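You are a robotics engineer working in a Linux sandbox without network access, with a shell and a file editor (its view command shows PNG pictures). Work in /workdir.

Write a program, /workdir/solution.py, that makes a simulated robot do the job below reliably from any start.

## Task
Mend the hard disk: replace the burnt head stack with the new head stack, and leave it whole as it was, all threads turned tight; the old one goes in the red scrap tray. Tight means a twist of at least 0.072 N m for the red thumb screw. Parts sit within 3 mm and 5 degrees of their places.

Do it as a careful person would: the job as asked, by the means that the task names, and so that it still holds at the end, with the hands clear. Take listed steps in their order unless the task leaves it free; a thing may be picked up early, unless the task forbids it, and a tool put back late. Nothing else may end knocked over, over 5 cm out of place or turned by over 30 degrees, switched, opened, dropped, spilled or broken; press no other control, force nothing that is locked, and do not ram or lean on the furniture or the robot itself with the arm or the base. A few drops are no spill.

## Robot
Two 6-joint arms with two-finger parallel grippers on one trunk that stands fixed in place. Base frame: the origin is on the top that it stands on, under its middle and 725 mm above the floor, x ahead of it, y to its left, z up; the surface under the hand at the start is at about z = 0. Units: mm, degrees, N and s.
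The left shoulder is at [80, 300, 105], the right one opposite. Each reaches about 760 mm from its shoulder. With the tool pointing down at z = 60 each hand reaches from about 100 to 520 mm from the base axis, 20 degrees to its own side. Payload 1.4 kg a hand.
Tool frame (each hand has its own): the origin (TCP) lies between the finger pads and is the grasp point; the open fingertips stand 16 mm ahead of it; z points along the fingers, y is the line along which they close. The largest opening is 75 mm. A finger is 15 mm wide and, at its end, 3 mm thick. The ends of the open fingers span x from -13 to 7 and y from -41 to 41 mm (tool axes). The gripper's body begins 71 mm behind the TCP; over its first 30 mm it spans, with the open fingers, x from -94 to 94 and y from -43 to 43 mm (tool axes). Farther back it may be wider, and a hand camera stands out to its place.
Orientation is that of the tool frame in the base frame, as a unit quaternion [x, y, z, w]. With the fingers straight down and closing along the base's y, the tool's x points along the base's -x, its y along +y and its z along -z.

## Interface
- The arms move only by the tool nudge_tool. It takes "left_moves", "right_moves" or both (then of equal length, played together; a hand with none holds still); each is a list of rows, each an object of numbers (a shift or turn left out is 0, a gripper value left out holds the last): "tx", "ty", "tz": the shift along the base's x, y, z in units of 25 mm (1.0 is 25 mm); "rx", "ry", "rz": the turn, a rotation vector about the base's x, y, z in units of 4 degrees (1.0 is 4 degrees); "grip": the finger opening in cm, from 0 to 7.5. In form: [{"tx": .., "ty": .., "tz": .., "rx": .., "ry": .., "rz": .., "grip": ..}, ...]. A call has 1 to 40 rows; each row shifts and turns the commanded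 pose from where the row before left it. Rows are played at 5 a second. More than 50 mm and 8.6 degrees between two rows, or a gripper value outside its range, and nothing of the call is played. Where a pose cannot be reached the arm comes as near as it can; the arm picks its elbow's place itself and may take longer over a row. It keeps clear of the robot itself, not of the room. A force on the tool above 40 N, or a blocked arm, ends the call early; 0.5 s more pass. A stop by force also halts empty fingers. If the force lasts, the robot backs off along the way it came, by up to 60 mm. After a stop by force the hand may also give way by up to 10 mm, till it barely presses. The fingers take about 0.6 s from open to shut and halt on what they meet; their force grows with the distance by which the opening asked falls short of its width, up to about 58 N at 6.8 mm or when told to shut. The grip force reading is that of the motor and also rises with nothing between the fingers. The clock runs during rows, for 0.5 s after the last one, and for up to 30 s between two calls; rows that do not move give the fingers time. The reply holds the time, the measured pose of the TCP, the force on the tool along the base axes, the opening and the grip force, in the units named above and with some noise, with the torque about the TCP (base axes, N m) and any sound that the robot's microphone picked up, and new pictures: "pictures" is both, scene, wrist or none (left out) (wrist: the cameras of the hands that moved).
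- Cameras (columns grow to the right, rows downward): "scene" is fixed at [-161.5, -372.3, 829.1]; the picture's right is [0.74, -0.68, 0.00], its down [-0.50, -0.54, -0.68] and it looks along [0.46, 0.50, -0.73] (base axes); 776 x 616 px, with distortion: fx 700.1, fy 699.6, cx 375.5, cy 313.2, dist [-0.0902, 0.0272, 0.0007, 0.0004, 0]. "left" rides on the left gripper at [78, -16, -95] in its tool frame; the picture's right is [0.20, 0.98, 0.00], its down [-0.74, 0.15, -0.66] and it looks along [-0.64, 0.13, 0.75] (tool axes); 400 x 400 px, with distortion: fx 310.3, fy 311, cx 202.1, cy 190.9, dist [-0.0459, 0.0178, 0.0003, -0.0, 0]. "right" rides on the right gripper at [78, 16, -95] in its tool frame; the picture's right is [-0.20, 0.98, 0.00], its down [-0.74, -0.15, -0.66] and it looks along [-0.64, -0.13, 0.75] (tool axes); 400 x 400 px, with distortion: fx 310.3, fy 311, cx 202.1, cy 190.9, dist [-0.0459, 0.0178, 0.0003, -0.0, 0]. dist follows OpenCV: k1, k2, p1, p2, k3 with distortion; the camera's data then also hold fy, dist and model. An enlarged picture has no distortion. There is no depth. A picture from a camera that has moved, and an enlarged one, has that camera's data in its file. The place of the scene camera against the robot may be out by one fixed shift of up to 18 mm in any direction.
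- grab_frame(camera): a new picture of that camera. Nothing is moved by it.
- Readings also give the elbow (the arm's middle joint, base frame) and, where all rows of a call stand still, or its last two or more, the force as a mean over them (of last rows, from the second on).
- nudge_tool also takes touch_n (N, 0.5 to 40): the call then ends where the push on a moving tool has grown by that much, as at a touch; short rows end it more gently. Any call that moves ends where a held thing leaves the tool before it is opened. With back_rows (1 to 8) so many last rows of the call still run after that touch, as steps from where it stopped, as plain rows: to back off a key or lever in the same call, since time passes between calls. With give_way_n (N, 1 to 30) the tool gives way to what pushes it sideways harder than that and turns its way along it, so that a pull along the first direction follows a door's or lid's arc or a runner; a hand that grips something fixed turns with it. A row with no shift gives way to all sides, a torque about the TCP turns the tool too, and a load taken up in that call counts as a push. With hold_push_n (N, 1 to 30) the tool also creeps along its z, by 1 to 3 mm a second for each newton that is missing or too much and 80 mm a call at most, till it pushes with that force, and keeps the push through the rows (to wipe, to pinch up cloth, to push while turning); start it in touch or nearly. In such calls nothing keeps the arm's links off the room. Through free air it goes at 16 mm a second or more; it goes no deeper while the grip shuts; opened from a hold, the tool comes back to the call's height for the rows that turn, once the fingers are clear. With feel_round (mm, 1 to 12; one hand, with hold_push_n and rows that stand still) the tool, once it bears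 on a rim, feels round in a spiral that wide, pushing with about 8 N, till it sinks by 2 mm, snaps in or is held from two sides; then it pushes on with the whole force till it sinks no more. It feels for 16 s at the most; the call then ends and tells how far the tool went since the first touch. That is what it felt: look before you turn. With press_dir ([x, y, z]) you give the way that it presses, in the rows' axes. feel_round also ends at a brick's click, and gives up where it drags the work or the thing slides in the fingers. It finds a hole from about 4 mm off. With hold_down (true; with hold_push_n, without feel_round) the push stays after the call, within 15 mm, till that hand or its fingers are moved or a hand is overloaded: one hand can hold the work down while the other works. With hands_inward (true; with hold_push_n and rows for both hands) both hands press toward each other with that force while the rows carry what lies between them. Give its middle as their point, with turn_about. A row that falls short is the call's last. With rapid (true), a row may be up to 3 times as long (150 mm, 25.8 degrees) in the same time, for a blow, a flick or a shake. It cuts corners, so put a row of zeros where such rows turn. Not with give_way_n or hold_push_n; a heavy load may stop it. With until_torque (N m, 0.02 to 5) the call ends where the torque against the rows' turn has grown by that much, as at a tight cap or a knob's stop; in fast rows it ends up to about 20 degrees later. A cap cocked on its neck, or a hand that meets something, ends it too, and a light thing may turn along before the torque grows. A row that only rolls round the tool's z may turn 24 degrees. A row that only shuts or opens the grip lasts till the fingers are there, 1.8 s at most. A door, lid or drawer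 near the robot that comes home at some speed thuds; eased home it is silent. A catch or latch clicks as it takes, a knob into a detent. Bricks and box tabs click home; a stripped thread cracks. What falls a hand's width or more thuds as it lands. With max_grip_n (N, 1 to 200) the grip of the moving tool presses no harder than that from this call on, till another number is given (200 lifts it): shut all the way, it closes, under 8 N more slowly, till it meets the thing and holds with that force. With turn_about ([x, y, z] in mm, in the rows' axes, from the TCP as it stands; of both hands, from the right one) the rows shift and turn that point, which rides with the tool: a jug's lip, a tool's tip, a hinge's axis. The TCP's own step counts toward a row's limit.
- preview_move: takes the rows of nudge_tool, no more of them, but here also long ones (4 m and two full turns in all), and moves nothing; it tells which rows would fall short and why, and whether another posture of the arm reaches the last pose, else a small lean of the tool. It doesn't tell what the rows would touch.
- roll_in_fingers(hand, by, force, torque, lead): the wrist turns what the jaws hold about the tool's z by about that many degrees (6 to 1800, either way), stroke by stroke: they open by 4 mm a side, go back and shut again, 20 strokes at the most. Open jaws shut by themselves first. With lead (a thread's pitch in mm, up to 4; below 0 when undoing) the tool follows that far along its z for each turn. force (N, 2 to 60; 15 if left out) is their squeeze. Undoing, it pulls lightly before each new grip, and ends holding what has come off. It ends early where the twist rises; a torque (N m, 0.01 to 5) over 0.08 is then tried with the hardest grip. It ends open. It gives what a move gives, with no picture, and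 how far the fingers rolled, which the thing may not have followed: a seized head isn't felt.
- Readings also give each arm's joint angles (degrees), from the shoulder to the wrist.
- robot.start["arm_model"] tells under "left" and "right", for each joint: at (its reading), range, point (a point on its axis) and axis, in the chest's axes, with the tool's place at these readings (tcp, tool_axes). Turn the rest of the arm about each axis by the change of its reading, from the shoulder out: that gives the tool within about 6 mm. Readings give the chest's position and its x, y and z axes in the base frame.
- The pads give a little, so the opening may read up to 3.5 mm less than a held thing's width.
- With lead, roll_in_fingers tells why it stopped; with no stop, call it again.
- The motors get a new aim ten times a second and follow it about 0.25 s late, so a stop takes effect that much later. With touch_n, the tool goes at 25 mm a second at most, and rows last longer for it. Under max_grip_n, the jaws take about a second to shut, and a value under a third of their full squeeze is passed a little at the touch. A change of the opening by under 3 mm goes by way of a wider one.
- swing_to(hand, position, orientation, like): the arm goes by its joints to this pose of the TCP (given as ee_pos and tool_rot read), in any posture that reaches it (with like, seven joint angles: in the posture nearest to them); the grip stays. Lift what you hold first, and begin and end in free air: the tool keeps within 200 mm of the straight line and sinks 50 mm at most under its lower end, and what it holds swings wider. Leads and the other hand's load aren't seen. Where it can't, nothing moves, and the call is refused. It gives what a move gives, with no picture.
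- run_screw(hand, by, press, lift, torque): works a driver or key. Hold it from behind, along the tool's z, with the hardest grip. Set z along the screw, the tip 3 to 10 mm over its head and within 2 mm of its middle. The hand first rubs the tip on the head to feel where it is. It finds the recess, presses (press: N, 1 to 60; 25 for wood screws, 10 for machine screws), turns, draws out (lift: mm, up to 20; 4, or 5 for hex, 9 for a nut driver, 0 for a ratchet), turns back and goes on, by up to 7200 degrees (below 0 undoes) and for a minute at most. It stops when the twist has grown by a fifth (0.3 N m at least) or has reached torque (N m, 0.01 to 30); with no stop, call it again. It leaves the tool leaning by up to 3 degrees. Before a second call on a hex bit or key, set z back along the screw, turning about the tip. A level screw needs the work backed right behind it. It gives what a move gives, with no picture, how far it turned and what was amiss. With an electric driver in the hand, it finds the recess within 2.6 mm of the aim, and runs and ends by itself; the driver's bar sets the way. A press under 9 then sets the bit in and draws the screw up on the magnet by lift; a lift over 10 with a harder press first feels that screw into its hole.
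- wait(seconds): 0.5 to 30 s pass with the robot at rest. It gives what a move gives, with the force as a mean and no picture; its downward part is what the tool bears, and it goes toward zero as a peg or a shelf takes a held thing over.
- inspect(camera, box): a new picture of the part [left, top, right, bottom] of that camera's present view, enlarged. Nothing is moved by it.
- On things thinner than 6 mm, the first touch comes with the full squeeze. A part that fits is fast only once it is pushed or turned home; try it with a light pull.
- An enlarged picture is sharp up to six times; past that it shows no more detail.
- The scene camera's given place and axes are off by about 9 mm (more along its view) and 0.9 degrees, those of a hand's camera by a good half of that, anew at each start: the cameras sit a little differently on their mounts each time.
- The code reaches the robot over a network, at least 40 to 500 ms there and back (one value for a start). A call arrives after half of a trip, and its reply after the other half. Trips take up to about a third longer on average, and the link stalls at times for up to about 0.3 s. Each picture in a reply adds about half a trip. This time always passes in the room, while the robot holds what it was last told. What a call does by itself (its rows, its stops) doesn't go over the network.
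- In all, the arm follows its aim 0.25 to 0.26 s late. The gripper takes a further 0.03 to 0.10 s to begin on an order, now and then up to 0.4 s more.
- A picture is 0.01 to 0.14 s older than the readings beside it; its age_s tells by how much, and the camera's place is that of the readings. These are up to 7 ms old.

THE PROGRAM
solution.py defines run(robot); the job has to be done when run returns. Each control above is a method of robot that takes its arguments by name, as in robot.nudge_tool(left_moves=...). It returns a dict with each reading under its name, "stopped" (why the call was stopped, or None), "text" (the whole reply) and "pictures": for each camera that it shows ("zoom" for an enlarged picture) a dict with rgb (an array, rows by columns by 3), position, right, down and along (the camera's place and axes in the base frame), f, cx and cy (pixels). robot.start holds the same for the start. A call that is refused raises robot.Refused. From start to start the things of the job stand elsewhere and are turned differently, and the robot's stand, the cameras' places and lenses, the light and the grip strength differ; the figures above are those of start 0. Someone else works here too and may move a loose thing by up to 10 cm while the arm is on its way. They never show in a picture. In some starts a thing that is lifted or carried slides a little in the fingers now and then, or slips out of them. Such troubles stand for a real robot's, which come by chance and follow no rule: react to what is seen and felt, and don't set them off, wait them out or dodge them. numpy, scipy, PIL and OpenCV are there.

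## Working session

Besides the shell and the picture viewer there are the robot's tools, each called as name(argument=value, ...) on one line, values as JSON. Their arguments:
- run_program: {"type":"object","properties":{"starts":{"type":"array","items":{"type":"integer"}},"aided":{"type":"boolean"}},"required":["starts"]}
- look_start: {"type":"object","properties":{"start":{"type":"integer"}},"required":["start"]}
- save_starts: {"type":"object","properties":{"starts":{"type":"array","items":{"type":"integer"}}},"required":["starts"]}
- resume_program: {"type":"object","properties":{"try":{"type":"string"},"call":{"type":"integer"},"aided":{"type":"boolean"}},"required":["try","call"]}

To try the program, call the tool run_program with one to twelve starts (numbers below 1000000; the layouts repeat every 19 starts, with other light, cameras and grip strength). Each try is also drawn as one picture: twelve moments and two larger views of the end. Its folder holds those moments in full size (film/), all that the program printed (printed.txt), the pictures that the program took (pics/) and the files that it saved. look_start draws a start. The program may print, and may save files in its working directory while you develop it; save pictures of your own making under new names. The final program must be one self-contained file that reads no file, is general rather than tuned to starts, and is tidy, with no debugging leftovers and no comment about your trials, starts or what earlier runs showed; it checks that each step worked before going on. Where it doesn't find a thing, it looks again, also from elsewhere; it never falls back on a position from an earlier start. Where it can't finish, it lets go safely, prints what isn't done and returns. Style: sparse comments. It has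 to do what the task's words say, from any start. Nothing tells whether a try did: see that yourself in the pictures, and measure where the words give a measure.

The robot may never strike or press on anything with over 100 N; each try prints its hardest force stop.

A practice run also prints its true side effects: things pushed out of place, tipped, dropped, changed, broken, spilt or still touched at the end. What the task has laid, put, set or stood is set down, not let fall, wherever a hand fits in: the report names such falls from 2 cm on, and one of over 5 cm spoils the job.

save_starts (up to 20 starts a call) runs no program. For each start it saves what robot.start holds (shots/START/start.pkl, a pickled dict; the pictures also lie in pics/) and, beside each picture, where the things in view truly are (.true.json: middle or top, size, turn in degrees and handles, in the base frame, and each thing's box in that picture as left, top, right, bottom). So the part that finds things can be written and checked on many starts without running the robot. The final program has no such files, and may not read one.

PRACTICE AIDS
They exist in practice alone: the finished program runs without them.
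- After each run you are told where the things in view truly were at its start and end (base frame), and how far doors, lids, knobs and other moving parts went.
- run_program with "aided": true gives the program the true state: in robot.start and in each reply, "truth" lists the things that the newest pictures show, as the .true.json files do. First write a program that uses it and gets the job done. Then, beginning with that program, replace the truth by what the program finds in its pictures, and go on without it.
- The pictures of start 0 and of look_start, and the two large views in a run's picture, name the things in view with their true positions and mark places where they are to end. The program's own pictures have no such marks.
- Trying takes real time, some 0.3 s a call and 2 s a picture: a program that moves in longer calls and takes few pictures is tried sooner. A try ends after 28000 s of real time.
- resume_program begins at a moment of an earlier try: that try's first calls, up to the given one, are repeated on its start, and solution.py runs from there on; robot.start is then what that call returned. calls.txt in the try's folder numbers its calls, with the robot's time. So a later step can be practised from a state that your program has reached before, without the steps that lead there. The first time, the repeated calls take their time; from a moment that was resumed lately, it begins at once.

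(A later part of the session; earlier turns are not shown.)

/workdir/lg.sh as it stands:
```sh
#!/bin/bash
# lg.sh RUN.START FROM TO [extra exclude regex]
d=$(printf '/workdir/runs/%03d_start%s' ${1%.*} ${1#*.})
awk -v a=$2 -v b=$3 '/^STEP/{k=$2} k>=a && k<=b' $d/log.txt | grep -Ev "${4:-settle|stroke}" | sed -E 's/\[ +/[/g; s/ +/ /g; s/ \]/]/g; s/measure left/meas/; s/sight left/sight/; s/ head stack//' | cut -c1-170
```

```bash
cd /workdir && cat src/f_job.py
```

```text
# ---------------------------------------------------------------- the job

IDLE = 10.0  # degrees of a stroke that the screw does not follow
TIGHT = 0.095  # N m, with a margin over what is asked
LEANS = (0, -12, 12, -24, 24, -36, 36)
ROLLS = (0, 30, -30, 60, -60, 80, -80, 100, -100, 120, -120)
TRIES = 8


class Job:
    def __init__(self, robot):
        self.left, self.right, self.scene = Hand(robot, "left"), Hand(robot, "right"), Overhead(robot)
        self.disk = Thing("disk", cradle().plus(cover(), COVER_SEAT))
        self.holder, self.tray, self.stand = Thing("screw holder", holder()), Thing("tray", tray()), Thing("stand", stand())
        self.cover = Thing("cover", cover(), [grasp(27.5, 270, lean) for lean in (-8, -20)],
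                           [grasp(27.5, yaw, lean) for lean in (0, -20) for yaw in range(0, 360, 45)],
                           14, 45, 76, (0, -135, 0))
        self.magnet = Thing("magnet", magnet(), [grasp(8, 180, -27) @ pose(-2.5 * UP)],
                            [grasp(10, yaw + end, lean) for yaw in (0, 90) for lean in LEANS for end in (180, 0)], 10, 50, 64, (-115, 0, 69))
        by_hub = [grasp(12.3, 180, x=-2.5)]
        anyhow = [grasp(z, yaw, lean, x) for z, x in ((12, 0), (14, 0), (10, 14), (12, 14), (10, 28))
                  for lean in LEANS for yaw in (180, 0)]
        self.new = Thing("new head stack", stack(LIGHT), by_hub, anyhow, 8, 40, 78, (-110, 100, 69))
        self.burnt = Thing("burnt head stack", stack(0), by_hub, anyhow, 8, 40, 66, (-110, 100, 69))
        by_head = [grasp(HEAD, yaw, lean) for lean in (-8, -16) for yaw in ROLLS]
        self.screws = [Thing(f"screw {k + 1}", screw(), by_head, gap=13, force=30) for k in range(4)]
        self.lying = Fallen("fallen screw", Shape().plus(screw(), LYING), [grasp(7.6, 0, -42) @ pose(-2.5 * UP)],
                           [grasp(9, yaw, lean) for lean in LEANS for yaw in (0, 180)], 8, 30, 76, (120, 0, -50))
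        self.upended = Thing("fallen screw", Shape().plus(screw(), UPENDED), [grasp(9, yaw, -36) for yaw in range(0, 360, 30)],
                             [grasp(8, yaw, lean) for lean in (0, -20) for yaw in range(0, 360, 20)], 8, 30, 76, (120, 0, -50))
        self.disk.enough, self.lying.others = 0.42, self.screws
        self.magnet.rests.append(pose(UP * 3.3, rotm([0, 57, 0])))
        self.new.mark = self.new.shape.only("wire", "bore")
        for thing in self.screws:
            thing.showing = thing.shape.only("head")
        self.failures = 0

    @property
    def things(self):
        return [self.disk, self.holder, self.tray, self.stand, self.cover, self.magnet, self.new, self.burnt, *self.screws]

    def seats(self):
        return [(self.cover, COVER_SEAT), (self.magnet, MAGNET_SEAT), (self.burnt, STACK_SEAT @ PARKED), (self.new, STACK_SEAT @ PARKED),
                *((thing, flat_pose(*post, SCREW_HOME)) for thing, post in zip(self.screws, POSTS))]

    def seat_of(self, thing):
        return self.disk.T @ dict(self.seats())[thing]

    def hole(self, thing):
        return self.holder.T @ pose([HOLDER_HOLES[self.screws.index(thing)], 0, 4])

    def mouth(self, thing):
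        return self.seat_of(thing)[:3, 3] + UP * THREAD

    def note(self, thing, host):
        """Notes what the thing now sits in, if anything, and keeps the shapes of disk and holder in step."""
        thing.host, shut = host, (host if thing is self.cover else self.cover.host) is self.disk
        self.disk.shape, self.holder.shape = cradle() if shut else body(), holder()
        for part, seat in self.seats():
            if part.host is self.disk and (part is self.cover or part in self.screws or not shut):
                self.disk.shape = self.disk.shape.plus(part.shape, seat, part is self.cover)
            elif part.host is self.holder:
                self.holder.shape = self.holder.shape.plus(part.shape, inv(self.holder.T) @ self.hole(part), False)

    # ---- finding things

    def park(self):
        for hand in (self.right, self.left):
            if not hand.held:
                hand.park()

    def use(self, hand):
        """Clears the other arm away; at first use, learns this arm's errors from looks at the disk."""
        (self.right if hand is self.left else self.left).park()
        if not hand.aligned:
            views = [hand.view_of(self.disk.middle, [roll], 90) for roll in (0, 65, -65)]
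            seen = 0
            for view in (view for view in views if view is not None):
                hand.travel(view, 100)
                hand.find_mount()
                seen += hand.mounted and hand.sight(self.disk)
            require(seen > 1, f"the {hand.side} hand does not see the disk")
            hand.aligned = True

    def sight(self):
        return self.left.sight(self.disk)

    def survey(self):
        disk, scene, hand = self.disk, self.scene, self.left
        for arm in (hand, self.right):
            arm.find_mount()
            arm.choose_rest(scene.camera[:3, 3], self.failures)
        self.park()
        views = scene.survey()
        require(scene.spot(disk, views, [ROUGH, ASKEW]), "the disk is not found")
        level = flat_pose(*disk.T[:2, 3], 0, yaw_of(disk.T))
        scene.camera, disk.T = level @ inv(disk.T) @ scene.camera, level
        for thing in (self.holder, self.tray, self.stand, self.new):
            scene.spot(thing, views)
        seen, view = disk.copy(), hand.view_of(disk.middle, height=100)
        require(view is not None, "the disk is out of reach")
        hand.travel(view, 100)
        require(hand.measure(seen, [spread(s, s, 8, 4, 4, 5) for s in (15, 25, 40)]), "the left hand does not see the disk")
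        shift = (seen.T - disk.T)[:3, 3] * [1, 1, 0]
        scene.camera = shifted(scene.camera, shift)
        for thing in self.things:
            thing.T = None if thing.T is None else shifted(thing.T, shift)
        for thing in (self.cover, self.magnet, self.burnt, *self.screws):
            thing.T = self.seat_of(thing)
            self.note(thing, disk)
        self.use(hand)

    def look_for(self, thing, point):
        """Seeks the thing round a point with the camera of a hand that gets there."""
        for hand in (self.left, self.right)[:1 if self.left.held else 2]:
            view = hand.view_of(point)
            if view is not None:
                self.use(hand)
                hand.travel(view)
                if thing.T is not None and norm(thing.middle - point) < 20 and hand.measure(thing, (ROUGH, ASKEW, TUMBLED), 0.8, 70):
                    return hand
                pic = hand.picture()
                return hand if hand.spot(thing, [(pic, point + 60 * heading(a), 45) for a in range(45, 360, 90)]) else None

    def find(self, thing):
        """Looks where the thing was, then from overhead, then all over the table. Gives the hand that sees it."""
        def guesses():
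            if thing.T is not None:
                yield thing.middle
            self.park()
            if self.scene.spot(thing, self.scene.survey()):
                yield thing.middle
            tour = [apply(self.disk.T, [x, y, 0]) for y in range(240, -250, -120) for x in (-130, 0, 130)[::(-1) ** (y // 120 % 2)]]
            for point in tour:
                if self.look_for(thing, point):
                    yield thing.middle

        for point in guesses():
            hand = self.look_for(thing, point)
            if hand:
                return hand
        raise Failure(f"the {thing.name} is not found")

    # ---- moving loose things

    def usable(self, hand, thing, grasps):
        """The grasps that the hand reaches with room for its fingers, each after its cost, the best first."""
        others = [other for other in self.things if other.name != thing.name and other.T is not None and not other.host
                  and other.distance(thing.middle) < 130]
        rated = []
        for rank, grip in enumerate(grasps):
            tool, width = thing.T @ grip, thing.width(grip)
            points = apply(tool, np.vstack([finger_points(width + thing.gap), finger_points(width), BODY_POINTS]))
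            room = min([points[:, 2].min() + 1] + [other.distance(points) for other in others])
            if room > 0.5 and hand.reaches(tool):
                rated.append((rank / len(grasps) + max(0, 2.5 - room) + 2 * (1 + tool[2, 2]), grip))
        return sorted(rated, key=lambda r: r[0])

    def free_place(self, thing, ways):
        """The first of the ways (hand and grasp) that reaches a bare spot where the thing is handy, and that spot."""
        def cost(point):
            return norm(point - spare[:3, 3]) + 4 * (TRUNK[1:, 2] + 120 - norm(point[:2] - TRUNK[1:, :2], axis=1)).clip(0).sum()

        def clear(hand, tool):
            points = apply(tool, BODY_POINTS)
            return (room(points[points[:, 2] < 26]) > 10).all() and hand.reaches(tool)

        self.park()
        room, spare = self.scene.bare_mat(), self.disk.T @ flat_pose(*thing.spare[:2], 0, thing.spare[2])
        grid = np.array([[x, y, 0.0] for x in range(90, 480, 15) for y in range(-240, 380, 15)])
        outline = np.vstack([s * thing.shape.rows[::3, :3] for s in (1, 0.75, 0.5, 0.25)] + [[12 * heading(a) for a in range(0, 360, 60)]])
        yaws = yaw_of(spare) + np.array([0, 25, -25, 50, 90, -60, 120, 150])
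        places = [(cost(p) + 8 * rank, p, yaw) for rank, yaw in enumerate(yaws)
                  for p in grid[room(grid[:, None] + outline @ rotz(yaw).T).min(1) > 14]]
        places = [flat_pose(*p, yaw) for _, p, yaw in sorted(places, key=lambda p: p[0])]
        for hand, grip in ways:
            for place in places:
                if clear(hand, place @ grip) and any(all(clear(self.left, shifted(place, 5 * heading(a)) @ fitting)
                                                         for a in (0, 120, 240)) for fitting in thing.fitting):
                    log("place", hand.side, pose_twist(grip @ pose(PAD, DOWN)), "to", place[:2, 3], yaw_of(place))  # dev
                    return hand, grip, place
        raise Failure(f"no hand can move the {thing.name} to a free spot")

    def pick(self, hand, thing, grip):
        self.use(hand)
        hand.close_in(thing, grip, lambda: hand.measure(thing, (KNOWN, ROUGH, ASKEW)))
        hand.rise(20)
        hand.check_hold()
        self.note(thing, None)

    def put_aside(self):
        for hand in (self.right, self.left):
            if hand.held:
                hand.set_down(self.free_place(hand.held, [(hand, inv(hand.hold))])[2])

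    def lay_ready(self, thing):
        """Moves the thing till the left hand can take it as it has to be built in, and gives that grasp."""
        self.put_aside()
        for _ in range(3):
            hand = self.find(thing)
            for other in (self.holder, self.stand, self.tray):
                if other.T is not None and other.distance(thing.middle) < 40:
                    hand.measure(other)
            if tilt_of(thing.T) < 8 and thing.T[2, 3] < 5:
                thing.T = flat_pose(*thing.T[:2, 3], 0, yaw_of(thing.T))
                fitting = self.usable(self.left, thing, thing.fitting)
                if fitting and fitting[0][0] < 1.35:
                    return fitting[0][1]
            ways = sorted(((cost + 0.3 * (hand is self.right), hand, grip) for hand in (self.left, self.right)
                           for cost, grip in self.usable(hand, thing, thing.moving)), key=lambda way: way[0])
            log("ways", len(ways), [round(float(w[0]), 2) for w in ways[:5]])  # dev
            first = min(self.failures, len(ways) - 1)
            hand, grip, place = self.free_place(thing, [way[1:] for way in ways[first:first + 8]])
            self.pick(hand, thing, grip)
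            hand.set_down(place)
        raise Failure(f"the {thing.name} cannot be laid ready")

    def take(self, thing):
        self.pick(self.left, thing, self.lay_ready(thing))

    def draw_out(self, thing, host):
        """Lifts the held part out. If what it sat in comes along, sets both back and lets go."""
        hand, start, before = self.left, self.left.tool, host.copy()
        seen = hand.measure(before)
        hand.rise(9, 2)
        if hand.tool[2, 3] < start[2, 3] + 5:
            hand.dip(-3, PAD)
        after, gained = before.copy(), hand.tool[2, 3] - start[2, 3]
        lifted = 3.6
        if seen and hand.measure(after, (KNOWN, spread(2, 2, 4, 3, 3, 1))):
            lifted = apply(after.T @ inv(before.T), thing.T[:3, 3])[2] - thing.T[2, 3]
        log(" host lifted", lifted, "of", gained)  # dev
        if lifted > gained / 2:
            hand.move(shifted(start, -UP), 2, 0)
            hand.sink(hand.tool[2, 3] - start[2, 3] - 0.5, PAD)
            hand.held = None
            hand.grip(hand.opening + thing.gap + 1)
            return False
        self.note(thing, None)
        hand.move(shifted(start, UP * 18), 3, 0)
        hand.check_hold()
        return True

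    # ---- screws

    def head_grasp(self, thing):
        """The grasp of a screw that is home, at roll 0, and the rolls between which the hand can turn it."""
        hand, point, rolls, best = self.left, self.seat_of(thing)[:3, 3], np.arange(-135, 136, 5), None
        for lean in (-8, -14, 0, 8):
            barred = np.array([roll for roll in rolls if not hand.reaches(hand.facing(point, roll) @ grasp(HEAD, lean=lean), 22, 5)])
            span = barred[barred < 0].max(initial=-140) + 5, barred[barred >= 0].min(initial=140) - 5
            if best is None or np.ptp(span) > np.ptp(best[1]) + 20:
                best = hand.facing(point) @ grasp(HEAD, lean=lean), span
            if np.ptp(best[1]) > 190:
                break
        log(" span", best[1])  # dev
        require(np.ptp(best[1]) > 80, f"the {thing.name} is out of reach")
        return best

    def straddle(self, thing, head, roll):
        """Brings the open fingers round the head of a screw in the disk, and sees how far it stands above its tight place."""
        hand, seat = self.left, self.seat_of(thing)
        head = shifted(head, UP * thing.undone)
        goal = rolled(head, roll)
        if norm(apply(hand.tool, PAD) - apply(head, PAD)) > 6:
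            hand.grip(ROUND_HEAD)
            hand.go(shifted(goal, UP * 20))
            self.sight()
            hand.move(shifted(goal, UP))
        if abs(hand.roll_from(head) - roll) > 8:
            hand.follow(hand.ring(head, (hand.roll_from(head), roll)))
        thing.T = shifted(seat, UP * thing.undone)
        require(self.sight(), "the disk is not seen")
        if not hand.measure(thing, [spread(0.4, 0.4, 2, 0.5, 0.5, 0.01)]):
            hand.rise(20)
            if not self.stands_at(thing, self.mouth(thing)) or norm((thing.middle - self.mouth(thing))[:2]) > 1.5:
                self.note(thing, None)
            raise Failure(f"the {thing.name} is not seen in its thread")
        log(" rise", thing.name, thing.T[:3, 3] - seat[:3, 3], thing.undone)  # dev
        hand.settle(goal, PAD, 0.8, 5, 1.2)
        return thing.T[2, 3] - seat[2, 3]

    def spin(self, thing, head, rolls, strokes, forces, **options):
        """Turns the screw stroke by stroke, till it has stopped two in a row."""
        hand, bias, stops = self.left, np.zeros(3), 0
        lead = np.sign(rolls[1] - rolls[0]) * (np.ptp(rolls) - IDLE) / 360 * PITCH
        for k in range(strokes):
            thing.undone = np.clip(thing.undone + lead, 0, THREAD)
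            free = hand.stroke(shifted(head, UP * thing.undone), rolls, bias, max_grip_n=forces[k > 0], **options)
            require(not hand.heard("crack"), f"the thread of the {thing.name} cracked")
            miss = apply(hand.tool, PAD) - apply(head, PAD) - UP * thing.undone
            log("  stroke", miss, free)  # dev
            bias, stops = (bias - 0.6 * miss).clip(-4, 4), 0 if free else stops + 1
            if stops == 2:
                break

    def unscrew(self, thing):
        """The stroke that frees the screw does not let go of it, since a loose screw is easily flung out."""
        hand, (head, rolls) = self.left, self.head_grasp(thing)
        gain = np.ptp(rolls) - IDLE
        for _ in range(8):
            thing.undone = min(thing.undone, self.straddle(thing, head, rolls[0]) + 0.7)
            turn = (THREAD - thing.undone) / PITCH * 360 - gain / 2
            if turn > gain / 4:
                strokes = int(turn / gain) + 1
                self.spin(thing, head, (rolls[0], rolls[0] + turn / strokes + IDLE), strokes, (45, 25))
                continue
            hand.close_on(thing, thing.width(grasp(HEAD)))
            hand.follow(hand.ring(shifted(head, UP * (THREAD - 0.5)), rolls), 0)
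            if self.draw_out(thing, self.cover):
                return
        raise Failure(f"the {thing.name} does not come loose")

    def upright(self, points, rolls):
        """A pose of the held screw at one of the points, in which the hand reaches it and has room."""
        hand = self.left
        for point, roll in itertools.product(points, rolls):
            place = hand.facing(point, roll + 90 - bearing(inv(hand.hold)[:3, 1]))
            if self.usable(hand, hand.held.copy(shifted(place, 2 * UP)), [inv(hand.hold)]):
                return place
        raise Failure(f"the place for the {hand.held.name} is out of reach")

    def enter(self, mouths, rolls):
        """Lowers the held screw through the cover onto the mouth of a thread."""
        place = self.upright(mouths, rolls)
        self.left.insert(lambda: place, 4.7, self.sight, 0.8)
        return place

    def stands_at(self, thing, point):
        hand, view = self.left, self.left.view_of(point)
        thing.T = hand.facing(point)
        if view is not None:
            hand.go(view)
        return hand.measure(thing, (KNOWN, ASKEW), 0.6) and norm(thing.T[:3, 3] - point) < 5

    def pick_fallen(self, thing):
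        """A screw on its head is first laid on its side. From there a slanting grasp lets the hand stand it up."""
        hand, lying, upended = self.left, self.lying, self.upended
        self.note(thing, None)
        thing.T = None
        self.find(lying)
        if lying.T[2, 0] > 0.8:
            upended.T = pose((lying.T @ LYING @ inv(UPENDED))[:3, 3])
            self.take(upended)
            hand.held, hand.hold, laying = lying, inv(grasp(7.3, 0, 54, 3.4)), grasp(9.5, 0, 36, 3.4)
            hand.set_down(self.free_place(lying, [(hand, laying)])[2] @ laying @ hand.hold)
        self.take(lying)
        hand.held, hand.hold, lying.T = thing, hand.hold @ LYING, None

    def take_screw(self, thing):
        """Gets a loose screw upright into the fingers, from the holder or from wherever it has got to."""
        hand, mouths = self.left, [self.mouth(other) for other in self.screws if other.host is not self.disk]
        if hand.held is not thing:
            self.put_aside()
        if self.failures:
            self.find(self.holder)
        for _ in range(4):
            self.use(hand)
            if hand.held and tilt_of(hand.hold) > 155:
                return
            if hand.held:
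                self.enter(mouths, ROLLS)
                hand.let_go()
            elif any(self.stands_at(thing, point) for point in (self.hole(thing)[:3, 3], *mouths)):
                self.pick(hand, thing, max(thing.fitting, key=lambda grip: hand.reaches(thing.T @ grip)))
            else:
                self.pick_fallen(thing)
        raise Failure(f"the {thing.name} cannot be stood up")

    def remove_screw(self, thing):
        hand = self.left
        self.use(hand)
        if thing.host is self.disk:
            self.unscrew(thing)
        self.take_screw(thing)
        axes = self.upright([self.hole(thing)[:3, 3]], ROLLS)[:3, :3]
        hand.insert(lambda: pose(self.hole(thing)[:3, 3], axes), 8, lambda: hand.measure(self.holder), 0.8)
        hand.let_go()
        require(hand.measure(thing) and norm((thing.T - self.hole(thing))[:3, 3]) < 4, f"the {thing.name} is not in the holder")
        self.note(thing, self.holder)

    def fit_screw(self, thing):
        hand, inward = self.left, self.disk.middle - self.mouth(thing)
        self.use(hand)
        head, rolls = self.head_grasp(thing)
        if thing.host is not self.disk:
            self.take_screw(thing)
            place = self.enter([self.mouth(thing)], sorted((0, 30, 60, 90), key=lambda roll: rolled(head, roll)[:3, 0] @ inward))
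            turn = hand.ring(shifted(place, -2 * UP) @ inv(hand.hold), (0, rolls[0] + 10 - hand.roll_from(head)))
            hand.held, thing.undone = None, THREAD
            self.note(thing, self.disk)
            hand.follow(turn, 0)
            hand.grip(ROUND_HEAD)
        self.tighten(thing, head, rolls[::-1])

    def tighten(self, thing, head, rolls):
        """The grip is so light that the fingers slide on the head before the thread is harmed."""
        hand, lead = self.left, (np.ptp(rolls) - IDLE) / 360 * PITCH
        for force in (23, 23, 26, 30, 35):
            thing.undone = np.clip(self.straddle(thing, head, rolls[0]) + 0.3, thing.undone, THREAD)
            self.spin(thing, head, rolls, int(thing.undone / lead + 4), (14, 14), until_torque=0.05)
            if self.straddle(thing, head, rolls[0]) < 1 and hand.twist(head, rolls[0], force) > TIGHT:
                return hand.rise(20)
        raise Failure(f"the {thing.name} does not get tight")

    # ---- cover, magnet and head stacks

    def remove(self, thing, take_off):
        hand = self.left
        if thing.host is self.disk:
            _, grip, place = self.free_place(thing, [(hand, grip) for grip in thing.fitting])
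            take_off(grip)
            hand.check_hold()
            hand.set_down(place)
        else:
            self.lay_ready(thing)

    def lift_cover(self, grip):
        hand, thing = self.left, self.cover
        hand.close_in(thing, grip, self.sight)
        self.note(thing, None)
        hand.rise(22, 3)

    def pull_magnet(self, grip):
        """The magnet holds harder than the disk weighs, so the right hand keeps the disk down."""
        hand, helper, thing, axes = self.left, self.right, self.magnet, self.disk.T[:3, :3]
        press = self.disk.T @ pose([-48, -42.5, 15.9], rotz(-97) @ rotm([0, 47, 0]) @ rotz(90) @ DOWN) @ pose(-TIP * UP)
        aside = shifted(press, axes @ [-8, -60, 45])
        self.use(helper)
        helper.grip(0, 10)
        helper.travel(aside)
        helper.sight(self.disk)
        hand.close_in(thing, grip, self.sight)
        for step in ([0, -6, 12], [0, 0, 4]):
            helper.move(shifted(press, axes @ step), 8)
            helper.sight(self.disk)
        helper.move(shifted(press, -UP), 3, 0)
        resting, start, slack = helper.aim, hand.tool, hand.aim
        try:
            helper.ease_to(resting + helper.strain(axes @ [0, 4, -18], TIP * UP), 8)
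            pull = hand.strain(unit(2 * UP - start[:3, 2]), PAD)
            for force in range(5, 20):
                hand.ease_to(slack + force * pull, 1)
                log("  pull", force, (hand.tool - start)[:3, 3])  # dev
                if hand.heard("pop") or hand.tool[2, 3] > start[2, 3] + 4.5:
                    break
            else:
                hand.ease_to(slack)
                hand.let_go()
                raise Failure("the magnet does not come off")
            hand.move(shifted(start, UP * 14), 3, 0)
            self.note(thing, None)
        finally:
            helper.ease_to(resting)
            helper.move(shifted(press, axes @ [0, -15, 15]))
            helper.move(aside)
        helper.park()

    def scrap_stack(self):
        hand, thing = self.left, self.burnt
        self.find(self.tray)
        self.use(hand)
        if thing.host is self.disk:
            hand.close_in(thing, pose([0, 0.3, 0]) @ thing.fitting[0], self.sight, 3.5)
            require(self.draw_out(thing, self.disk), "the burnt head stack sticks")
        if hand.held is not thing:
            self.take(thing)
        places = (flat_pose(*self.tray.middle[:2], 4, yaw_of(self.tray.T) + turn + end) @ pose(thing.shape.middle * [-1, 0, 0])
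                  for turn in (0, 15, -15, 30, -30, 45, -45) for end in (0, 180))
        place = next((place for place in places if hand.reaches(place @ inv(hand.hold), 45)), None)
        require(place is not None, "the tray is out of reach")
        hand.carry(shifted(place, UP * 26))
        before = self.tray.middle
        require(hand.measure(self.tray) and norm(self.tray.middle - before) < 10, "the tray is not where it was")
        hand.set_down(place)

    def fit(self, thing, put_in):
        hand, seat = self.left, self.seat_of(thing)
        if thing.host is None:
            self.take(thing)
            put_in(seat)
            hand.let_go()
            self.note(thing, self.disk)
        require(self.sight(), "the disk is not seen")
        seen = hand.measure(thing)
        miss = pose_twist(inv(seat) @ thing.T)
        log("seated", thing.name, miss)  # dev
        if not seen or norm(miss[:3]) > 2.5 or norm(miss[3:]) > 4:
            self.note(thing, None)
            raise Failure(f"the {thing.name} does not sit in its place")
        thing.T = seat

    def thread_stack(self, seat):
        self.left.insert(lambda: seat, 11, self.sight, 0.9, 0.5)

    def snap_magnet(self, seat):
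        hand = self.left
        hand.insert(lambda: seat, 5, self.sight, 0.7, 0.6)
        slack = hand.aim
        for force in (4, 8, 12):
            hand.ease_to(slack + hand.strain(-force * unit(2 * UP - hand.tool[:3, 2]), PAD), 3)
            log("  push", force, pose_twist(inv(seat) @ hand.load))  # dev
        hand.ease_to(slack)

    def lower_cover(self, seat):
        self.left.insert(lambda: seat, 15, lambda: True, 1.3, 0.3)

    # ---- the whole

    def recover(self):
        """Frees the hands after a failed step; a loose thing that is still in the fingers stays there."""
        for hand in (self.right, self.left):
            if hand.held and (hand.held.host or hand.opening < EMPTY):
                hand.held = None
            if not hand.held and hand.tool[2, 3] < TRAVEL:
                hand.grip(min(hand.opening + 6, 75))
            if hand.tool[2, 3] < TRAVEL - 20:
                hand.rise(20)

    def attempt(self, name, step, *args):
        for self.failures in range(TRIES):
            try:
                step(*args)
                return True
            except Failure as failure:
                print(f"Trouble in the step '{name}': {failure}.")
                log("FAIL", name, failure)  # dev
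                with contextlib.suppress(Failure):
                    self.recover()
        return False

    def work(self):
        steps = [("find the disk", self.survey),
                 ("lay the new head stack ready", self.lay_ready, self.new),
                 ("find the screw holder", self.find, self.holder),
                 *((f"take out {thing.name}", self.remove_screw, thing) for thing in self.screws),
                 ("take off the cover", self.remove, self.cover, self.lift_cover),
                 ("take off the magnet", self.remove, self.magnet, self.pull_magnet),
                 ("put the burnt head stack in the tray", self.scrap_stack),
                 ("fit the new head stack", self.fit, self.new, self.thread_stack),
                 ("fit the magnet", self.fit, self.magnet, self.snap_magnet),
                 ("fit the cover", self.fit, self.cover, self.lower_cover),
                 *((f"fit and tighten {thing.name}", self.fit_screw, thing) for thing in self.screws)]
        for k, step in enumerate(steps):
            if not checkpoint(self, k, step[0]): continue  # dev
            if not self.attempt(*step):
                print("Not done: " + "; ".join(step[0] for step in steps[k:]) + ".")
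                self.attempt("set down what is held", self.put_aside)
                break
        else:
            print("The disk is mended.")
        self.attempt("take the hands away", self.park)


def run(robot):
    Job(robot).work()
```

```bash
cd /workdir && sed -n 312,344p src/d_arm.py; sed -n 1,45p src/e_hand.py; cat exp/drop.py exp/r_drop2.py dev.py
```

```text
        """Lowers a point of the tool by the shoulder alone, which leaves the other joints as they were trimmed."""
        J = self.fine_step(self.tool, point)[1]
        self.follow([self.q - np.eye(6)[SHOULDER] * s * by / J[2, SHOULDER] for s in eased(max(2, abs(by) / 2))], 0)

    def sink(self, by, point):
        """Lowers a point of the tool by at least that much, unless it is held up. Tells whether it got there."""
        level = apply(self.tool, point)[2]
        goal = level - by
        while level > goal:
            before, step = level, np.clip(level - goal + 2, 4, 7.5)
            self.dip(step, point)
            level = apply(self.tool, point)[2]
            if before - level < 0.35 * step:
                break
        return level <= goal

    def strain(self, force, point):
        """How far each aim must lie past its joint for a point of the tool to bear on a thing with that force."""
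        T, J = self.kin.true(self.q)
        return (np.degrees(J[:3].T) + np.cross(J[3:].T, T[:3, :3] @ point)) @ force / STIFFNESS

    def ease_to(self, aim, rows=5):
        self.play([self.aim + s * (aim - self.aim) for s in eased(rows)])

    def heard(self, sound):
        """Whether that sound has come since the last time of asking."""
        sounds, self.sounds = self.sounds, ""
        return sound in sounds

    def grip(self, width, force=None):
        self.play([width], **({} if force is None else {"max_grip_n": force}))


# ---------------------------------------------------------------- cameras and hands

KNOWN = spread(1.5, 1.5, 1, 0.4, 0.4, 1)
ROUGH = spread(6, 6, 3, 1.5, 1.5, 5)
ASKEW = spread(6, 6, 6, 8, 8, 6)
TUMBLED = spread(8, 8, 8, 14, 14, 12)
SLIDES = spread(0.6, 0.5, 0.6, 0.5, 1, 1), spread(2.5, 0.7, 2.5, 2, 6, 4), spread(5, 1.5, 5, 8, 14, 10)
EMPTY, ROUND_HEAD = 4, 28  # openings: of fingers that hold nothing, and of fingers clear of a screw's head
VIEWS = (0, 0), (-12, 0), (12, 0), (-24, 0), (-12, -60), (-30, -90), (12, 50), (-30, -150)
PROBES = [np.zeros(3)] * 2 + [r * heading(a) for r, first in ((1, 0), (1.8, 45)) for a in first + np.array([0, 180, 90, 270])]


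def grasp(z, yaw=0.0, lean=0.0, x=0.0):
    """The tool's pose on a thing. At yaw 180 the camera is on the thing's +x side; a lean below 0 lowers the camera."""
    return pose([x, 0, z], rotz(yaw) @ DOWN @ rotm([0, lean, 0])) @ pose(-PAD)


def rolled(tool, angle):
    """The tool's pose turned about the upright through the point between its fingers."""
    centre = pose(apply(tool, PAD))
    return centre @ flat_pose(0, 0, 0, angle) @ inv(centre) @ tool


class Thing:
    """`fitting` are the grasps with which it is built in, `moving` more with which it can be moved, best first."""

    enough = 0.66  # the share of its outline by which a search knows it

    def __init__(self, name, shape, fitting=(), moving=(), gap=0, force=0, height=TRAVEL, spare=(0, 0, 0)):
        self.name, self.shape = name, shape
        self.fitting, self.moving = list(fitting), [*fitting, *moving]
        self.gap, self.force, self.height, self.spare = gap, force, height, spare
        self.T = self.host = self.mark = self.showing = None
        self.rests, self.undone = [np.eye(4)], 0.0

    @property
    def middle(self):
        return apply(self.T, self.shape.middle)

    def copy(self, T=None):
        twin = copy.copy(self)
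        twin.T = self.T if T is None else T
        return twin

    def distance(self, points):
DROP=dict(names={},rng=None)
_travel=Arm.travel;_follow=Arm.follow
def travel(self,goal,height=TRAVEL):
    t=self.held
    if not t or not DROP['names'].get(t.name): return _travel(self,goal,height)
    if not DROP['names'][t.name].pop(0): return _travel(self,goal,height)
    if DROP['rng'] is None: DROP['rng']=np.random.default_rng(int(abs(self.kin.q0.sum())*1000))
    def follow(path,adapt=0.25):
        del self.follow
        k=int(DROP['rng'].uniform(.3,.9)*len(path))+1;aims,lean=self.leading(path[:k])
        self.play([*aims[:30],self.opening+14,0],path[:k-2]);log('DROP',t.name,self.load[:3,3])
        raise Failure('dropped')
    self.follow=follow;_travel(self,goal,height)
Arm.travel=travel
DROP['names']={'screw 2':[1],'screw 3':[1]}
DEV.update(only={0,2,3,4,5},stop=6)


import pickle,traceback,time,os
np.set_printoptions(precision=2,suppress=True,linewidth=220)
DEV=dict(resume=None,stop=None,only=None);REC=[];SHOTS=[];FITS=[];_f=[]
def log(*a):
    if not _f:_f.append(open('log.txt','w'))
    print(*[round(float(x),2) if isinstance(x,(float,np.floating)) else x for x in a],f'#{len(SHOTS)-1}',file=_f[0],flush=True)
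class Rec:
    def __init__(s,r): s.r=r;s.start=r.start;s.Refused=r.Refused;s.last=r.start
    def __getattr__(s,k):
        fn=getattr(s.r,k)
        def call(**kw):
            t=time.time();out=fn(**kw);REC.append((k,kw,{**{a:b for a,b in out.items() if a!='pictures'},'real':time.time()-t}));s.last=out
            if k=='inspect':
                z=out['pictures']['zoom'];SHOTS.append(dict(side=kw['camera'],shot={a:b for a,b in z.items() if a!='rgb'},jpg=cv2.imencode('.jpg',np.asarray(z['rgb'],np.uint8)[:,:,::-1],[1,96,cv2.IMWRITE_JPEG_SAMPLING_FACTOR,cv2.IMWRITE_JPEG_SAMPLING_FACTOR_444])[1],truth=out.get('truth'),call=len(REC),tag=''))
            for l in out['text'].split('\n'):
                if l.startswith('heard'):log('   ***',l)
            if out.get('stopped') and 'torque' not in out['stopped']:log('   *** stopped',out['stopped'])
            return out
        return call
def truth(name,rep=None): return [o for o in ((rep or SHOTS[-1]).get('truth') or []) if o['name']==name and 'centre' in o]
def note_pic(eye,pic):
    pic.n=len(SHOTS)-1;SHOTS[-1].update(cam=eye.camera,**{k:getattr(eye,k) for k in('mount','opening','q','hold') if hasattr(eye,k)},held=getattr(getattr(eye,'held',None),'name',None))
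def note_fit(fit,pics,T):
    p=pics[0];keep,uv,n,kind,_=fit.shape.edges(p,fit.T);ok=np.zeros(0,bool)
    if len(keep): off,sc=find_edges(p,uv,n,kind,3);ok=(sc>.2)&(abs(off)<1.5)
    FITS.append(dict(n=p.n,names=sorted(set(fit.shape.names)),guess=T,T=fit.T,uv=uv.astype(np.float32),ok=ok,quality=fit.quality))
def state_of(job):
    def plain(v):
        if isinstance(v,Thing): return ('THING',v.name)
        if isinstance(v,Kinematics): return ('KIN',v.__dict__)
        return v
    def ok(v): return not isinstance(v,(Shape,Picture,Rec,Eye)) and not callable(v) and not (isinstance(v,(list,tuple)) and any(isinstance(x,(Thing,Eye)) for x in v))
    S={n:{k:plain(v) for k,v in o.__dict__.items() if ok(v)} for n,o in dict(job=job,left=job.left,right=job.right,scene=job.scene).items()}
    S['things']={t.name:{k:(v and v.name if k=='host' else v) for k,v in t.__dict__.items() if k in('T','host','undone')} for t in things_of(job)};return S
def things_of(job): return list({t.name:t for v in job.__dict__.values() for t in (v if isinstance(v,(list,tuple)) else [v]) if isinstance(t,Thing)}.values())
def restore(job,S):
    T={t.name:t for t in things_of(job)}
    for n,o in dict(job=job,left=job.left,right=job.right,scene=job.scene).items():
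        for k,v in S[n].items():
            if isinstance(v,tuple) and len(v)==2 and isinstance(v[0],str) and v[0]=='KIN': o.kin.__dict__.update(v[1])
            else: setattr(o,k,T[v[1]] if isinstance(v,tuple) and len(v)==2 and isinstance(v[0],str) and v[0]=='THING' else v)
    for k,v in S['things'].items():
        if k in T:T[k].__dict__.update(v);T[k].host=T.get(v.get('host'))
    for t in (job.cover,*job.screws): job.note(t,t.host)
class Halt(BaseException): pass
def checkpoint(job,i,name):
    if i<DEV.get('first',0): return False
    log('STEP',i,name,'calls',DEV.get('calls',0)+len(REC),'clock',job.left.robot.last.get('clock'))
    pickle.dump(dict(state=state_of(job),calls=DEV.get('calls',0)+len(REC)),open(f'ck{i}.pkl','wb'))
    if DEV['stop'] is not None and i>=DEV['stop']: raise Halt
    return DEV['only'] is None or i in DEV['only']
def main(job): job.work()
def run(robot):
    robot=Rec(robot)
    try:
        if DEV['resume']:
            d,i=DEV['resume'];robot.start=pickle.load(open(f'/workdir/runs/{d}/start.pkl','rb'))
        pickle.dump(robot.start,open('start.pkl','wb'));job=Job(robot)
        if DEV['resume']:
            C=pickle.load(open(f'/workdir/runs/{d}/ck{i}.pkl','rb'));restore(job,C['state']);DEV.update(first=i,calls=C['calls'])
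        main(job)
    except Halt: pass
    except Exception: log(traceback.format_exc());print('EXC',traceback.format_exc()[-300:])
    log('END clock',robot.last.get('clock'),'cpu',time.process_time())
    pickle.dump(dict(rec=REC,shots=SHOTS,fits=FITS),open('rec.pkl','wb'))
```

```bash
cd /workdir && ./lg.sh 34.206 4 4 'stroke|sight' | cut -c1-170 | head -150
```

```text
STEP 4 take out screw 2 calls 81 clock None #33
 span (np.int64(-110), np.int64(115)) #33
 meas screw 2 0.88 140 [0.03 0. -0.17 -0.09 -0.07 -0.] #36
 rise screw 2 [0.03 0. -0.17] 0.0 #36
 settle [0. -0.05 0. 0.72 -0.53 -0.02] -0.02 #36
 meas screw 2 0.85 135 [-0.03 -0.19 0.2 -0.01 -0.28 -0.] #38
 rise screw 2 [-0.03 -0.19 3.07] 2.87 #38
 settle [0. -0.13 0. 1.08 0.29 0.23] 0.3 #38
 settle [0. -0.77 0. -0.12 0.88 0.27] 0.34 #38
 settle [0. -0.77 0. 0.16 0.22 0.3] 0.39 #38
 close screw 2 14.5 13.6 28.4 [0.23 -0.25 14.76] #38
 meas cover 0.79 158 [-0.27 0.93 -0.1 -0.09 -0.05 -0.14] #39
 meas cover 0.88 204 [-0.08 -0.01 0.1 0.03 0.04 0.21] #40
 host lifted 0.03 of 9.31 #40
 hold screw 2 0.92 109 [-0.24 -0.42 -0.52 -0.11 0.45 0.04] 13.6 #41
DROP screw 2 [350.02 197.04 60.5] #41
FAIL take out screw 2 dropped #41
 meas screw holder 0.99 156 [0.82 -0.74 -0.54 0.13 0.45 -0.99] #42
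 meas screw 2 0.09 24 [-7.83 -1.5 -8.3 3.8 -7.2 0.06] #43
 meas screw 2 0.02 11 [-2.52 3.76 -0.23 -0.11 -0.07 -0.] #44
 meas screw 2 0.02 11 [-3.65 -1.79 -0.26 0.05 -0.1 0.] #45
 spot fallen screw [(1.0, [306.0, 222.0]), (0.76, [232.0, -262.0]), (0.72, [370.0, -256.0]), (0.65, [232.0, -276.0]), (0.61, [500.0, 278.0])] #51
 measure scene fallen screw 0.88 176 [-5.68 -8.06 4.17 2.12 2.07 102.99] #52
 meas fallen screw 0.77 103 [7.82 -10.89 -15.7 0.17 -0.41 -0.27] #53
 spot fallen screw [(1.02, [307.0, 224.0]), (0.72, [306.0, 220.0]), (0.6, [301.0, 224.0]), (0.41, [301.0, 220.0]), (0.03, [363.0, 164.0])] #54
 meas fallen screw 0.74 102 [1. 0.15 -12.36 4.11 3.03 102.8] #55
 meas fallen screw 0.71 94 [-0.61 0.5 0.03 0.04 0.15 0.14] #56
 spot fallen screw [(1.02, [307.0, 224.0]), (1.02, [306.0, 224.0]), (0.95, [307.0, 226.0]), (0.94, [306.0, 226.0]), (0.54, [394.0, 258.0])] #57
 meas fallen screw 0.78 104 [-0.03 -0.91 -12.58 11.7 12.39 102.61] #58
 meas fallen screw 0.75 100 [2. -0.44 -12.55 0.56 -0.48 102.8] #59
 meas fallen screw 0.8 106 [2.69 -2.77 -16.75 1.06 -1.57 104.42] #60
 meas fallen screw 0.77 103 [1.66 -2.52 -12.98 -0.74 -2.92 102.7] #61
 meas screw holder 1.0 138 [-0.12 1.6 -0.9 0.14 -0.07 -0.09] #62
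 meas stand 1.0 63 [-0.98 2.24 0.85 -0.04 0.06 -0.22] #63
ways 10 [0.07, 0.37, 0.38, 0.93, 0.95] #63
place left [0. 0. 9. 18.82 -0. 179.01] to [435. 30.] 39.8 #64
 meas fallen screw 0.87 97 [0.23 1.35 -0.63 -0.01 -0.07 -1.4] #65
 meas fallen screw 0.91 96 [-0.29 0.43 0.26 -0. 0.07 -0.03] #66
 settle [0. 4.69 0. -0.08 -0.74 -0.1] -0.13 #66
 settle [0. 4.87 0. -0.08 -0.79 -0.12] -0.16 #66
 settle [0. 4.79 0. 0.11 -0.02 -0.13] -0.17 #66
 meas fallen screw 0.91 99 [-0.14 0.07 -0.17 0. 0.14 -0.2] #67
 settle [0. 0.94 0. -2.13 0.22 -0.23] -0.3 #67
 settle [0. 0.42 0. 0.17 0.06 -0.27] -0.35 #67
 close fallen screw 14.0 13.4 28.0 [-0.14 -0.66 9.49] #67
 hold fallen screw 0.91 70 [0.41 -0.58 -0.17 -0.04 -0.42 -0.11] 13.4 #68
 hold fallen screw 0.87 67 [-0.05 -0.01 -0.08 0.02 0.12 0.13] 13.4 #69
 down [-0.5 0.53 -0.94] #69
 meas fallen screw 0.85 94 [-0.17 -0.13 0.45 -0.07 1.22 -0.06] #70
 meas fallen screw 0.54 103 [3.39 -3.39 -5.64 0.05 -7.89 5.46] #71
 spot fallen screw [(1.02, [435.0, 32.0]), (1.01, [435.0, 33.0]), (1.0, [436.0, 32.0]), (0.99, [436.0, 33.0]), (0.0, [436.0, 82.0])] #72
 meas fallen screw 0.62 119 [-0.27 -0.92 -9.9 1.01 -1.99 39.99] #73
 meas fallen screw 0.6 116 [-0.37 -0.59 -13.34 7.62 -1.51 42.1] #74
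 meas fallen screw 0.63 119 [-2.61 -0.17 -11.31 0.58 -1.49 39.76] #75
 meas fallen screw 0.58 110 [4.64 -3. -26.37 4.13 -4.16 42.08] #76
 meas fallen screw 0.84 133 [0.7 -1.88 0.54 0.02 0.19 0.08] #77
 meas fallen screw 0.82 130 [-0.1 -0.02 -0.08 0. -0.11 0.22] #78
 settle [0. 6.16 0. -0.61 0.08 0.12] 0.16 #78
 settle [0. 6.35 0. -0.51 0.07 0.12] 0.15 #78
 settle [0. 6.45 0. -0.33 0.06 0.12] 0.16 #78
 meas fallen screw 0.72 113 [0.9 0.3 -0.35 -0. -0.19 0.49] #79
 settle [0. 1.8 0. -1.56 1.24 0.63] 0.82 #79
 settle [0. 0.45 0. 0.11 0.82 0.62] 0.81 #79
 close fallen screw 14.5 13.4 28.2 [-2.12 -0.26 9.78] #79
 hold fallen screw 0.85 73 [0.3 -0.24 0.4 -0.01 0.25 0.01] 13.4 #80
 hold screw 2 0.85 73 [-0.07 -0.02 0.26 0.05 0.37 0.03] 13.4 #81
 hold screw 2 0.85 74 [-0.05 -0.03 0.07 -0.01 0.18 -0.01] 13.4 #83
 settle [0. 3.54 0. -0.57 0. 0.06] 0.11 #84
 settle [0. 3.53 0. -0.39 0.13 0.02] 0.04 #84
 settle [0. 3.82 0. -0.22 -0.1 0.02] 0.04 #84
 settle [0. 3.93 0. -0.06 -0.11 0.04] 0.07 #84
 peck [0. 0. 0.] [-1.7 -1.07 9.57 -0.55 1.13 0.32] 4.87 #84
 hold screw 2 0.83 72 [-0.05 0. 0.05 0. 0.15 -0.] 13.4 #85
 settle [0. 3.72 0. -0.12 0.33 0.01] 0.02 #86
 settle [0. 3.91 0. 0.02 0.06 -0.03] -0.06 #86
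 peck [0. 0. 0.] [-2.11 -2. 10.26 -0.5 1.38 0.46] 5.56 #86
 hold screw 2 0.86 74 [-0.01 -0. -0.06 -0.03 -0. -0.02] 13.4 #87
 settle [0. 2.52 0. -0.16 1.21 0.16] 0.29 #88
 settle [0. 2.66 0. -0.14 0.74 0.19] 0.35 #88
 settle [0. 2.52 0. -0.21 0.76 0.2] 0.37 #88
 settle [0. 2.98 0. -0.03 0.31 0.15] 0.27 #88
 settle [0. 3.1 0. 0.07 0.02 0.15] 0.27 #88
 peck [0.8 0. 0.] [-0.99 -0.83 8.97 -0.35 0.73 -0.08] 4.27 #88
 hold screw 2 0.86 73 [-0.04 -0. -0.05 -0.01 0.06 -0.01] 13.4 #89
 settle [0. 3.97 0. 0.86 -1.49 -0.05] -0.08 #90
 settle [0. 4.33 0. 0.91 -1.27 -0.1] -0.18 #90
 settle [0. 4.57 0. 0.14 -0.55 -0.12] -0.21 #90
 settle [0. 4.52 0. 0.18 0.02 -0.19] -0.34 #90
 peck [-0.8 0. 0.] [-2.57 -0.8 8.97 0.04 1.22 0.44] 4.27 #90
 hold screw 2 0.85 74 [-0.02 -0.01 0.01 -0.04 0.06 -0.02] 13.4 #91
 settle [0. 2.31 0. -0.05 -0.11 0.35] 0.63 #92
 peck [0. 0.8 0.] [-2.38 -0.16 8.52 -0.03 1.06 -0.01] 3.82 #92
 hold screw 2 0.86 73 [-0.01 0. -0.08 -0.02 -0.02 -0.01] 13.4 #93
 settle [0. 2.42 0. -0.2 -0.8 0.13] 0.23 #94
 settle [0. 2.41 0. 0.59 0.09 0.23] 0.41 #94
 settle [0. 2.41 0. 0.59 0.09 0.23] 0.41 #94
 settle [0. 2.17 0. 0.51 0.46 0.24] 0.43 #94
 settle [0. 2.34 0. -0.42 -0.37 0.22] 0.39 #94
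 settle [0. 2.24 0. -0.15 -0.1 0.26] 0.47 #94
 peck [-0. -0.8 0.] [-1.49 -1.38 7.56 -0.5 0.36 -0.02] 2.86 #94
 hold screw 2 0.83 71 [-0.05 -0. 0.07 -0.02 0.16 -0.01] 13.4 #95
 settle [0. 1.55 0. -0.52 0.36 0.38] 0.69 #96
 settle [0. 1.27 0. -0.32 0.51 0.48] 0.87 #96
 settle [0. 1.07 0. -0.37 0.64 0.51] 0.92 #96
 settle [0. 1.02 0. -0.38 0.1 0.6] 1.08 #96
 settle [0. 1.01 0. -0.3 0.17 0.55] 0.99 #96
 settle [0. 1.56 0. 0.19 -0.25 0.53] 0.96 #96
 settle [0. 1.82 0. 0.33 0.18 0.47] 0.84 #96
 peck [1.02 1.02 0.] [-0.39 -0.12 7.36 -0.49 0.49 -0.29] 2.66 #96
 hold screw 2 0.84 71 [-0. 0.01 -0.14 0. -0.05 0.] 13.4 #97
 settle [0. 4.45 0. 1.07 -1.96 -0.32] -0.57 #98
 settle [0. 4.92 0. -0.11 -0.1 -0.38] -0.69 #98
 peck [-1.02 -1.02 0.] [-1.56 -1.14 7.1 0.25 0.64 0.62] 2.4 #98
 hold screw 2 0.85 72 [-0.02 -0.01 0.02 -0.05 0.06 -0.03] 13.4 #99
 settle [0. 2.45 0. 0.56 -0.26 0.13] 0.24 #100
 settle [0. 2.64 0. 0.53 -0.45 0.1] 0.18 #100
 settle [0. 2.98 0. -0.19 -0.32 0.04] 0.07 #100
 settle [0. 3.01 0. -0.16 0.32 0.02] 0.04 #100
 settle [0. 2.94 0. -0.21 -0.05 0.02] 0.04 #100
 settle [0. 2.84 0. 0.03 0.15 0.08] 0.14 #100
 peck [-1.02 1.02 0.] [-2.56 1.15 6.02 0.3 1.03 0.17] 1.32 #100
 hold screw 2 0.84 71 [0. -0. -0.03 -0.01 -0. -0.01] 13.4 #101
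 settle [0. 4.74 0. 2.41 -0.47 0.1] 0.18 #102
 settle [0. 4.98 0. -0.77 -0.41 0.07] 0.12 #102
 settle [0. 5.12 0. 1.16 0.2 0.05] 0.08 #102
 settle [0. 5.23 0. 0.66 0.3 0.11] 0.2 #102
 settle [0. 5.21 0. -0.25 -0.07 0.15] 0.28 #102
 settle [0. 5.09 0. -0.15 0.08 0.18] 0.33 #102
 settle [0. 5.29 0. -0.23 -0.32 0.11] 0.19 #103
 settle [0. 5.29 0. -0.24 -0.2 0.12] 0.22 #103
 settle [0. 5.29 0. -0.24 -0.2 0.12] 0.22 #103
 settle [0. 5.36 0. -0.16 -0.24 0.11] 0.2 #103
 settle [0. 5.39 0. -0.12 0.37 0.1] 0.18 #103
 settle [0. 5.49 0. -0.09 -0.27 0.1] 0.19 #103
 settle [0. 5.46 0. -0.04 0.33 0.09] 0.16 #103
 peck [1.02 -1.02 0.] [0.61 -1.66 7.78 0.04 0.48 0.03] 3.08 #103
FAIL take out screw 2 the screw 2 does not go into its place #103
 meas screw holder 0.99 156 [1.26 -4.11 1.54 -0.69 -0.11 1.54] #104
 hold screw 2 0.84 72 [0.04 -0.01 -0.04 -0.01 0.03 -0.01] 13.4 #105
 hold screw 2 0.85 72 [-0.01 0. -0.04 -0. 0. -0.] 13.4 #107
 settle [0. 4.58 0. 0.35 -0.61 -0.09] -0.16 #108
 settle [0. 4.56 0. -0.07 0.01 -0.1] -0.17 #108
 peck [0. 0. 0.] [-1.11 -0.32 6.86 0.17 0.92 0.22] 2.16 #108
 hold screw 2 0.85 72 [0.03 0. -0.05 -0.02 -0.11 -0.01] 13.4 #109
 settle [0. 3.15 0. -0.31 -0.44 -0.2] -0.36 #110
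 settle [0. 3.42 0. 1.12 0.36 -0.15] -0.27 #110
 settle [0. 3.27 0. -0.65 -0.72 -0.18] -0.33 #110
 settle [0. 3.17 0. -0.57 -0.43 -0.12] -0.22 #110
 settle [0. 2.98 0. -0.54 -0.24 -0.09] -0.16 #110
 settle [0. 2.99 0. -0.45 -0.18 -0.08] -0.14 #110
```

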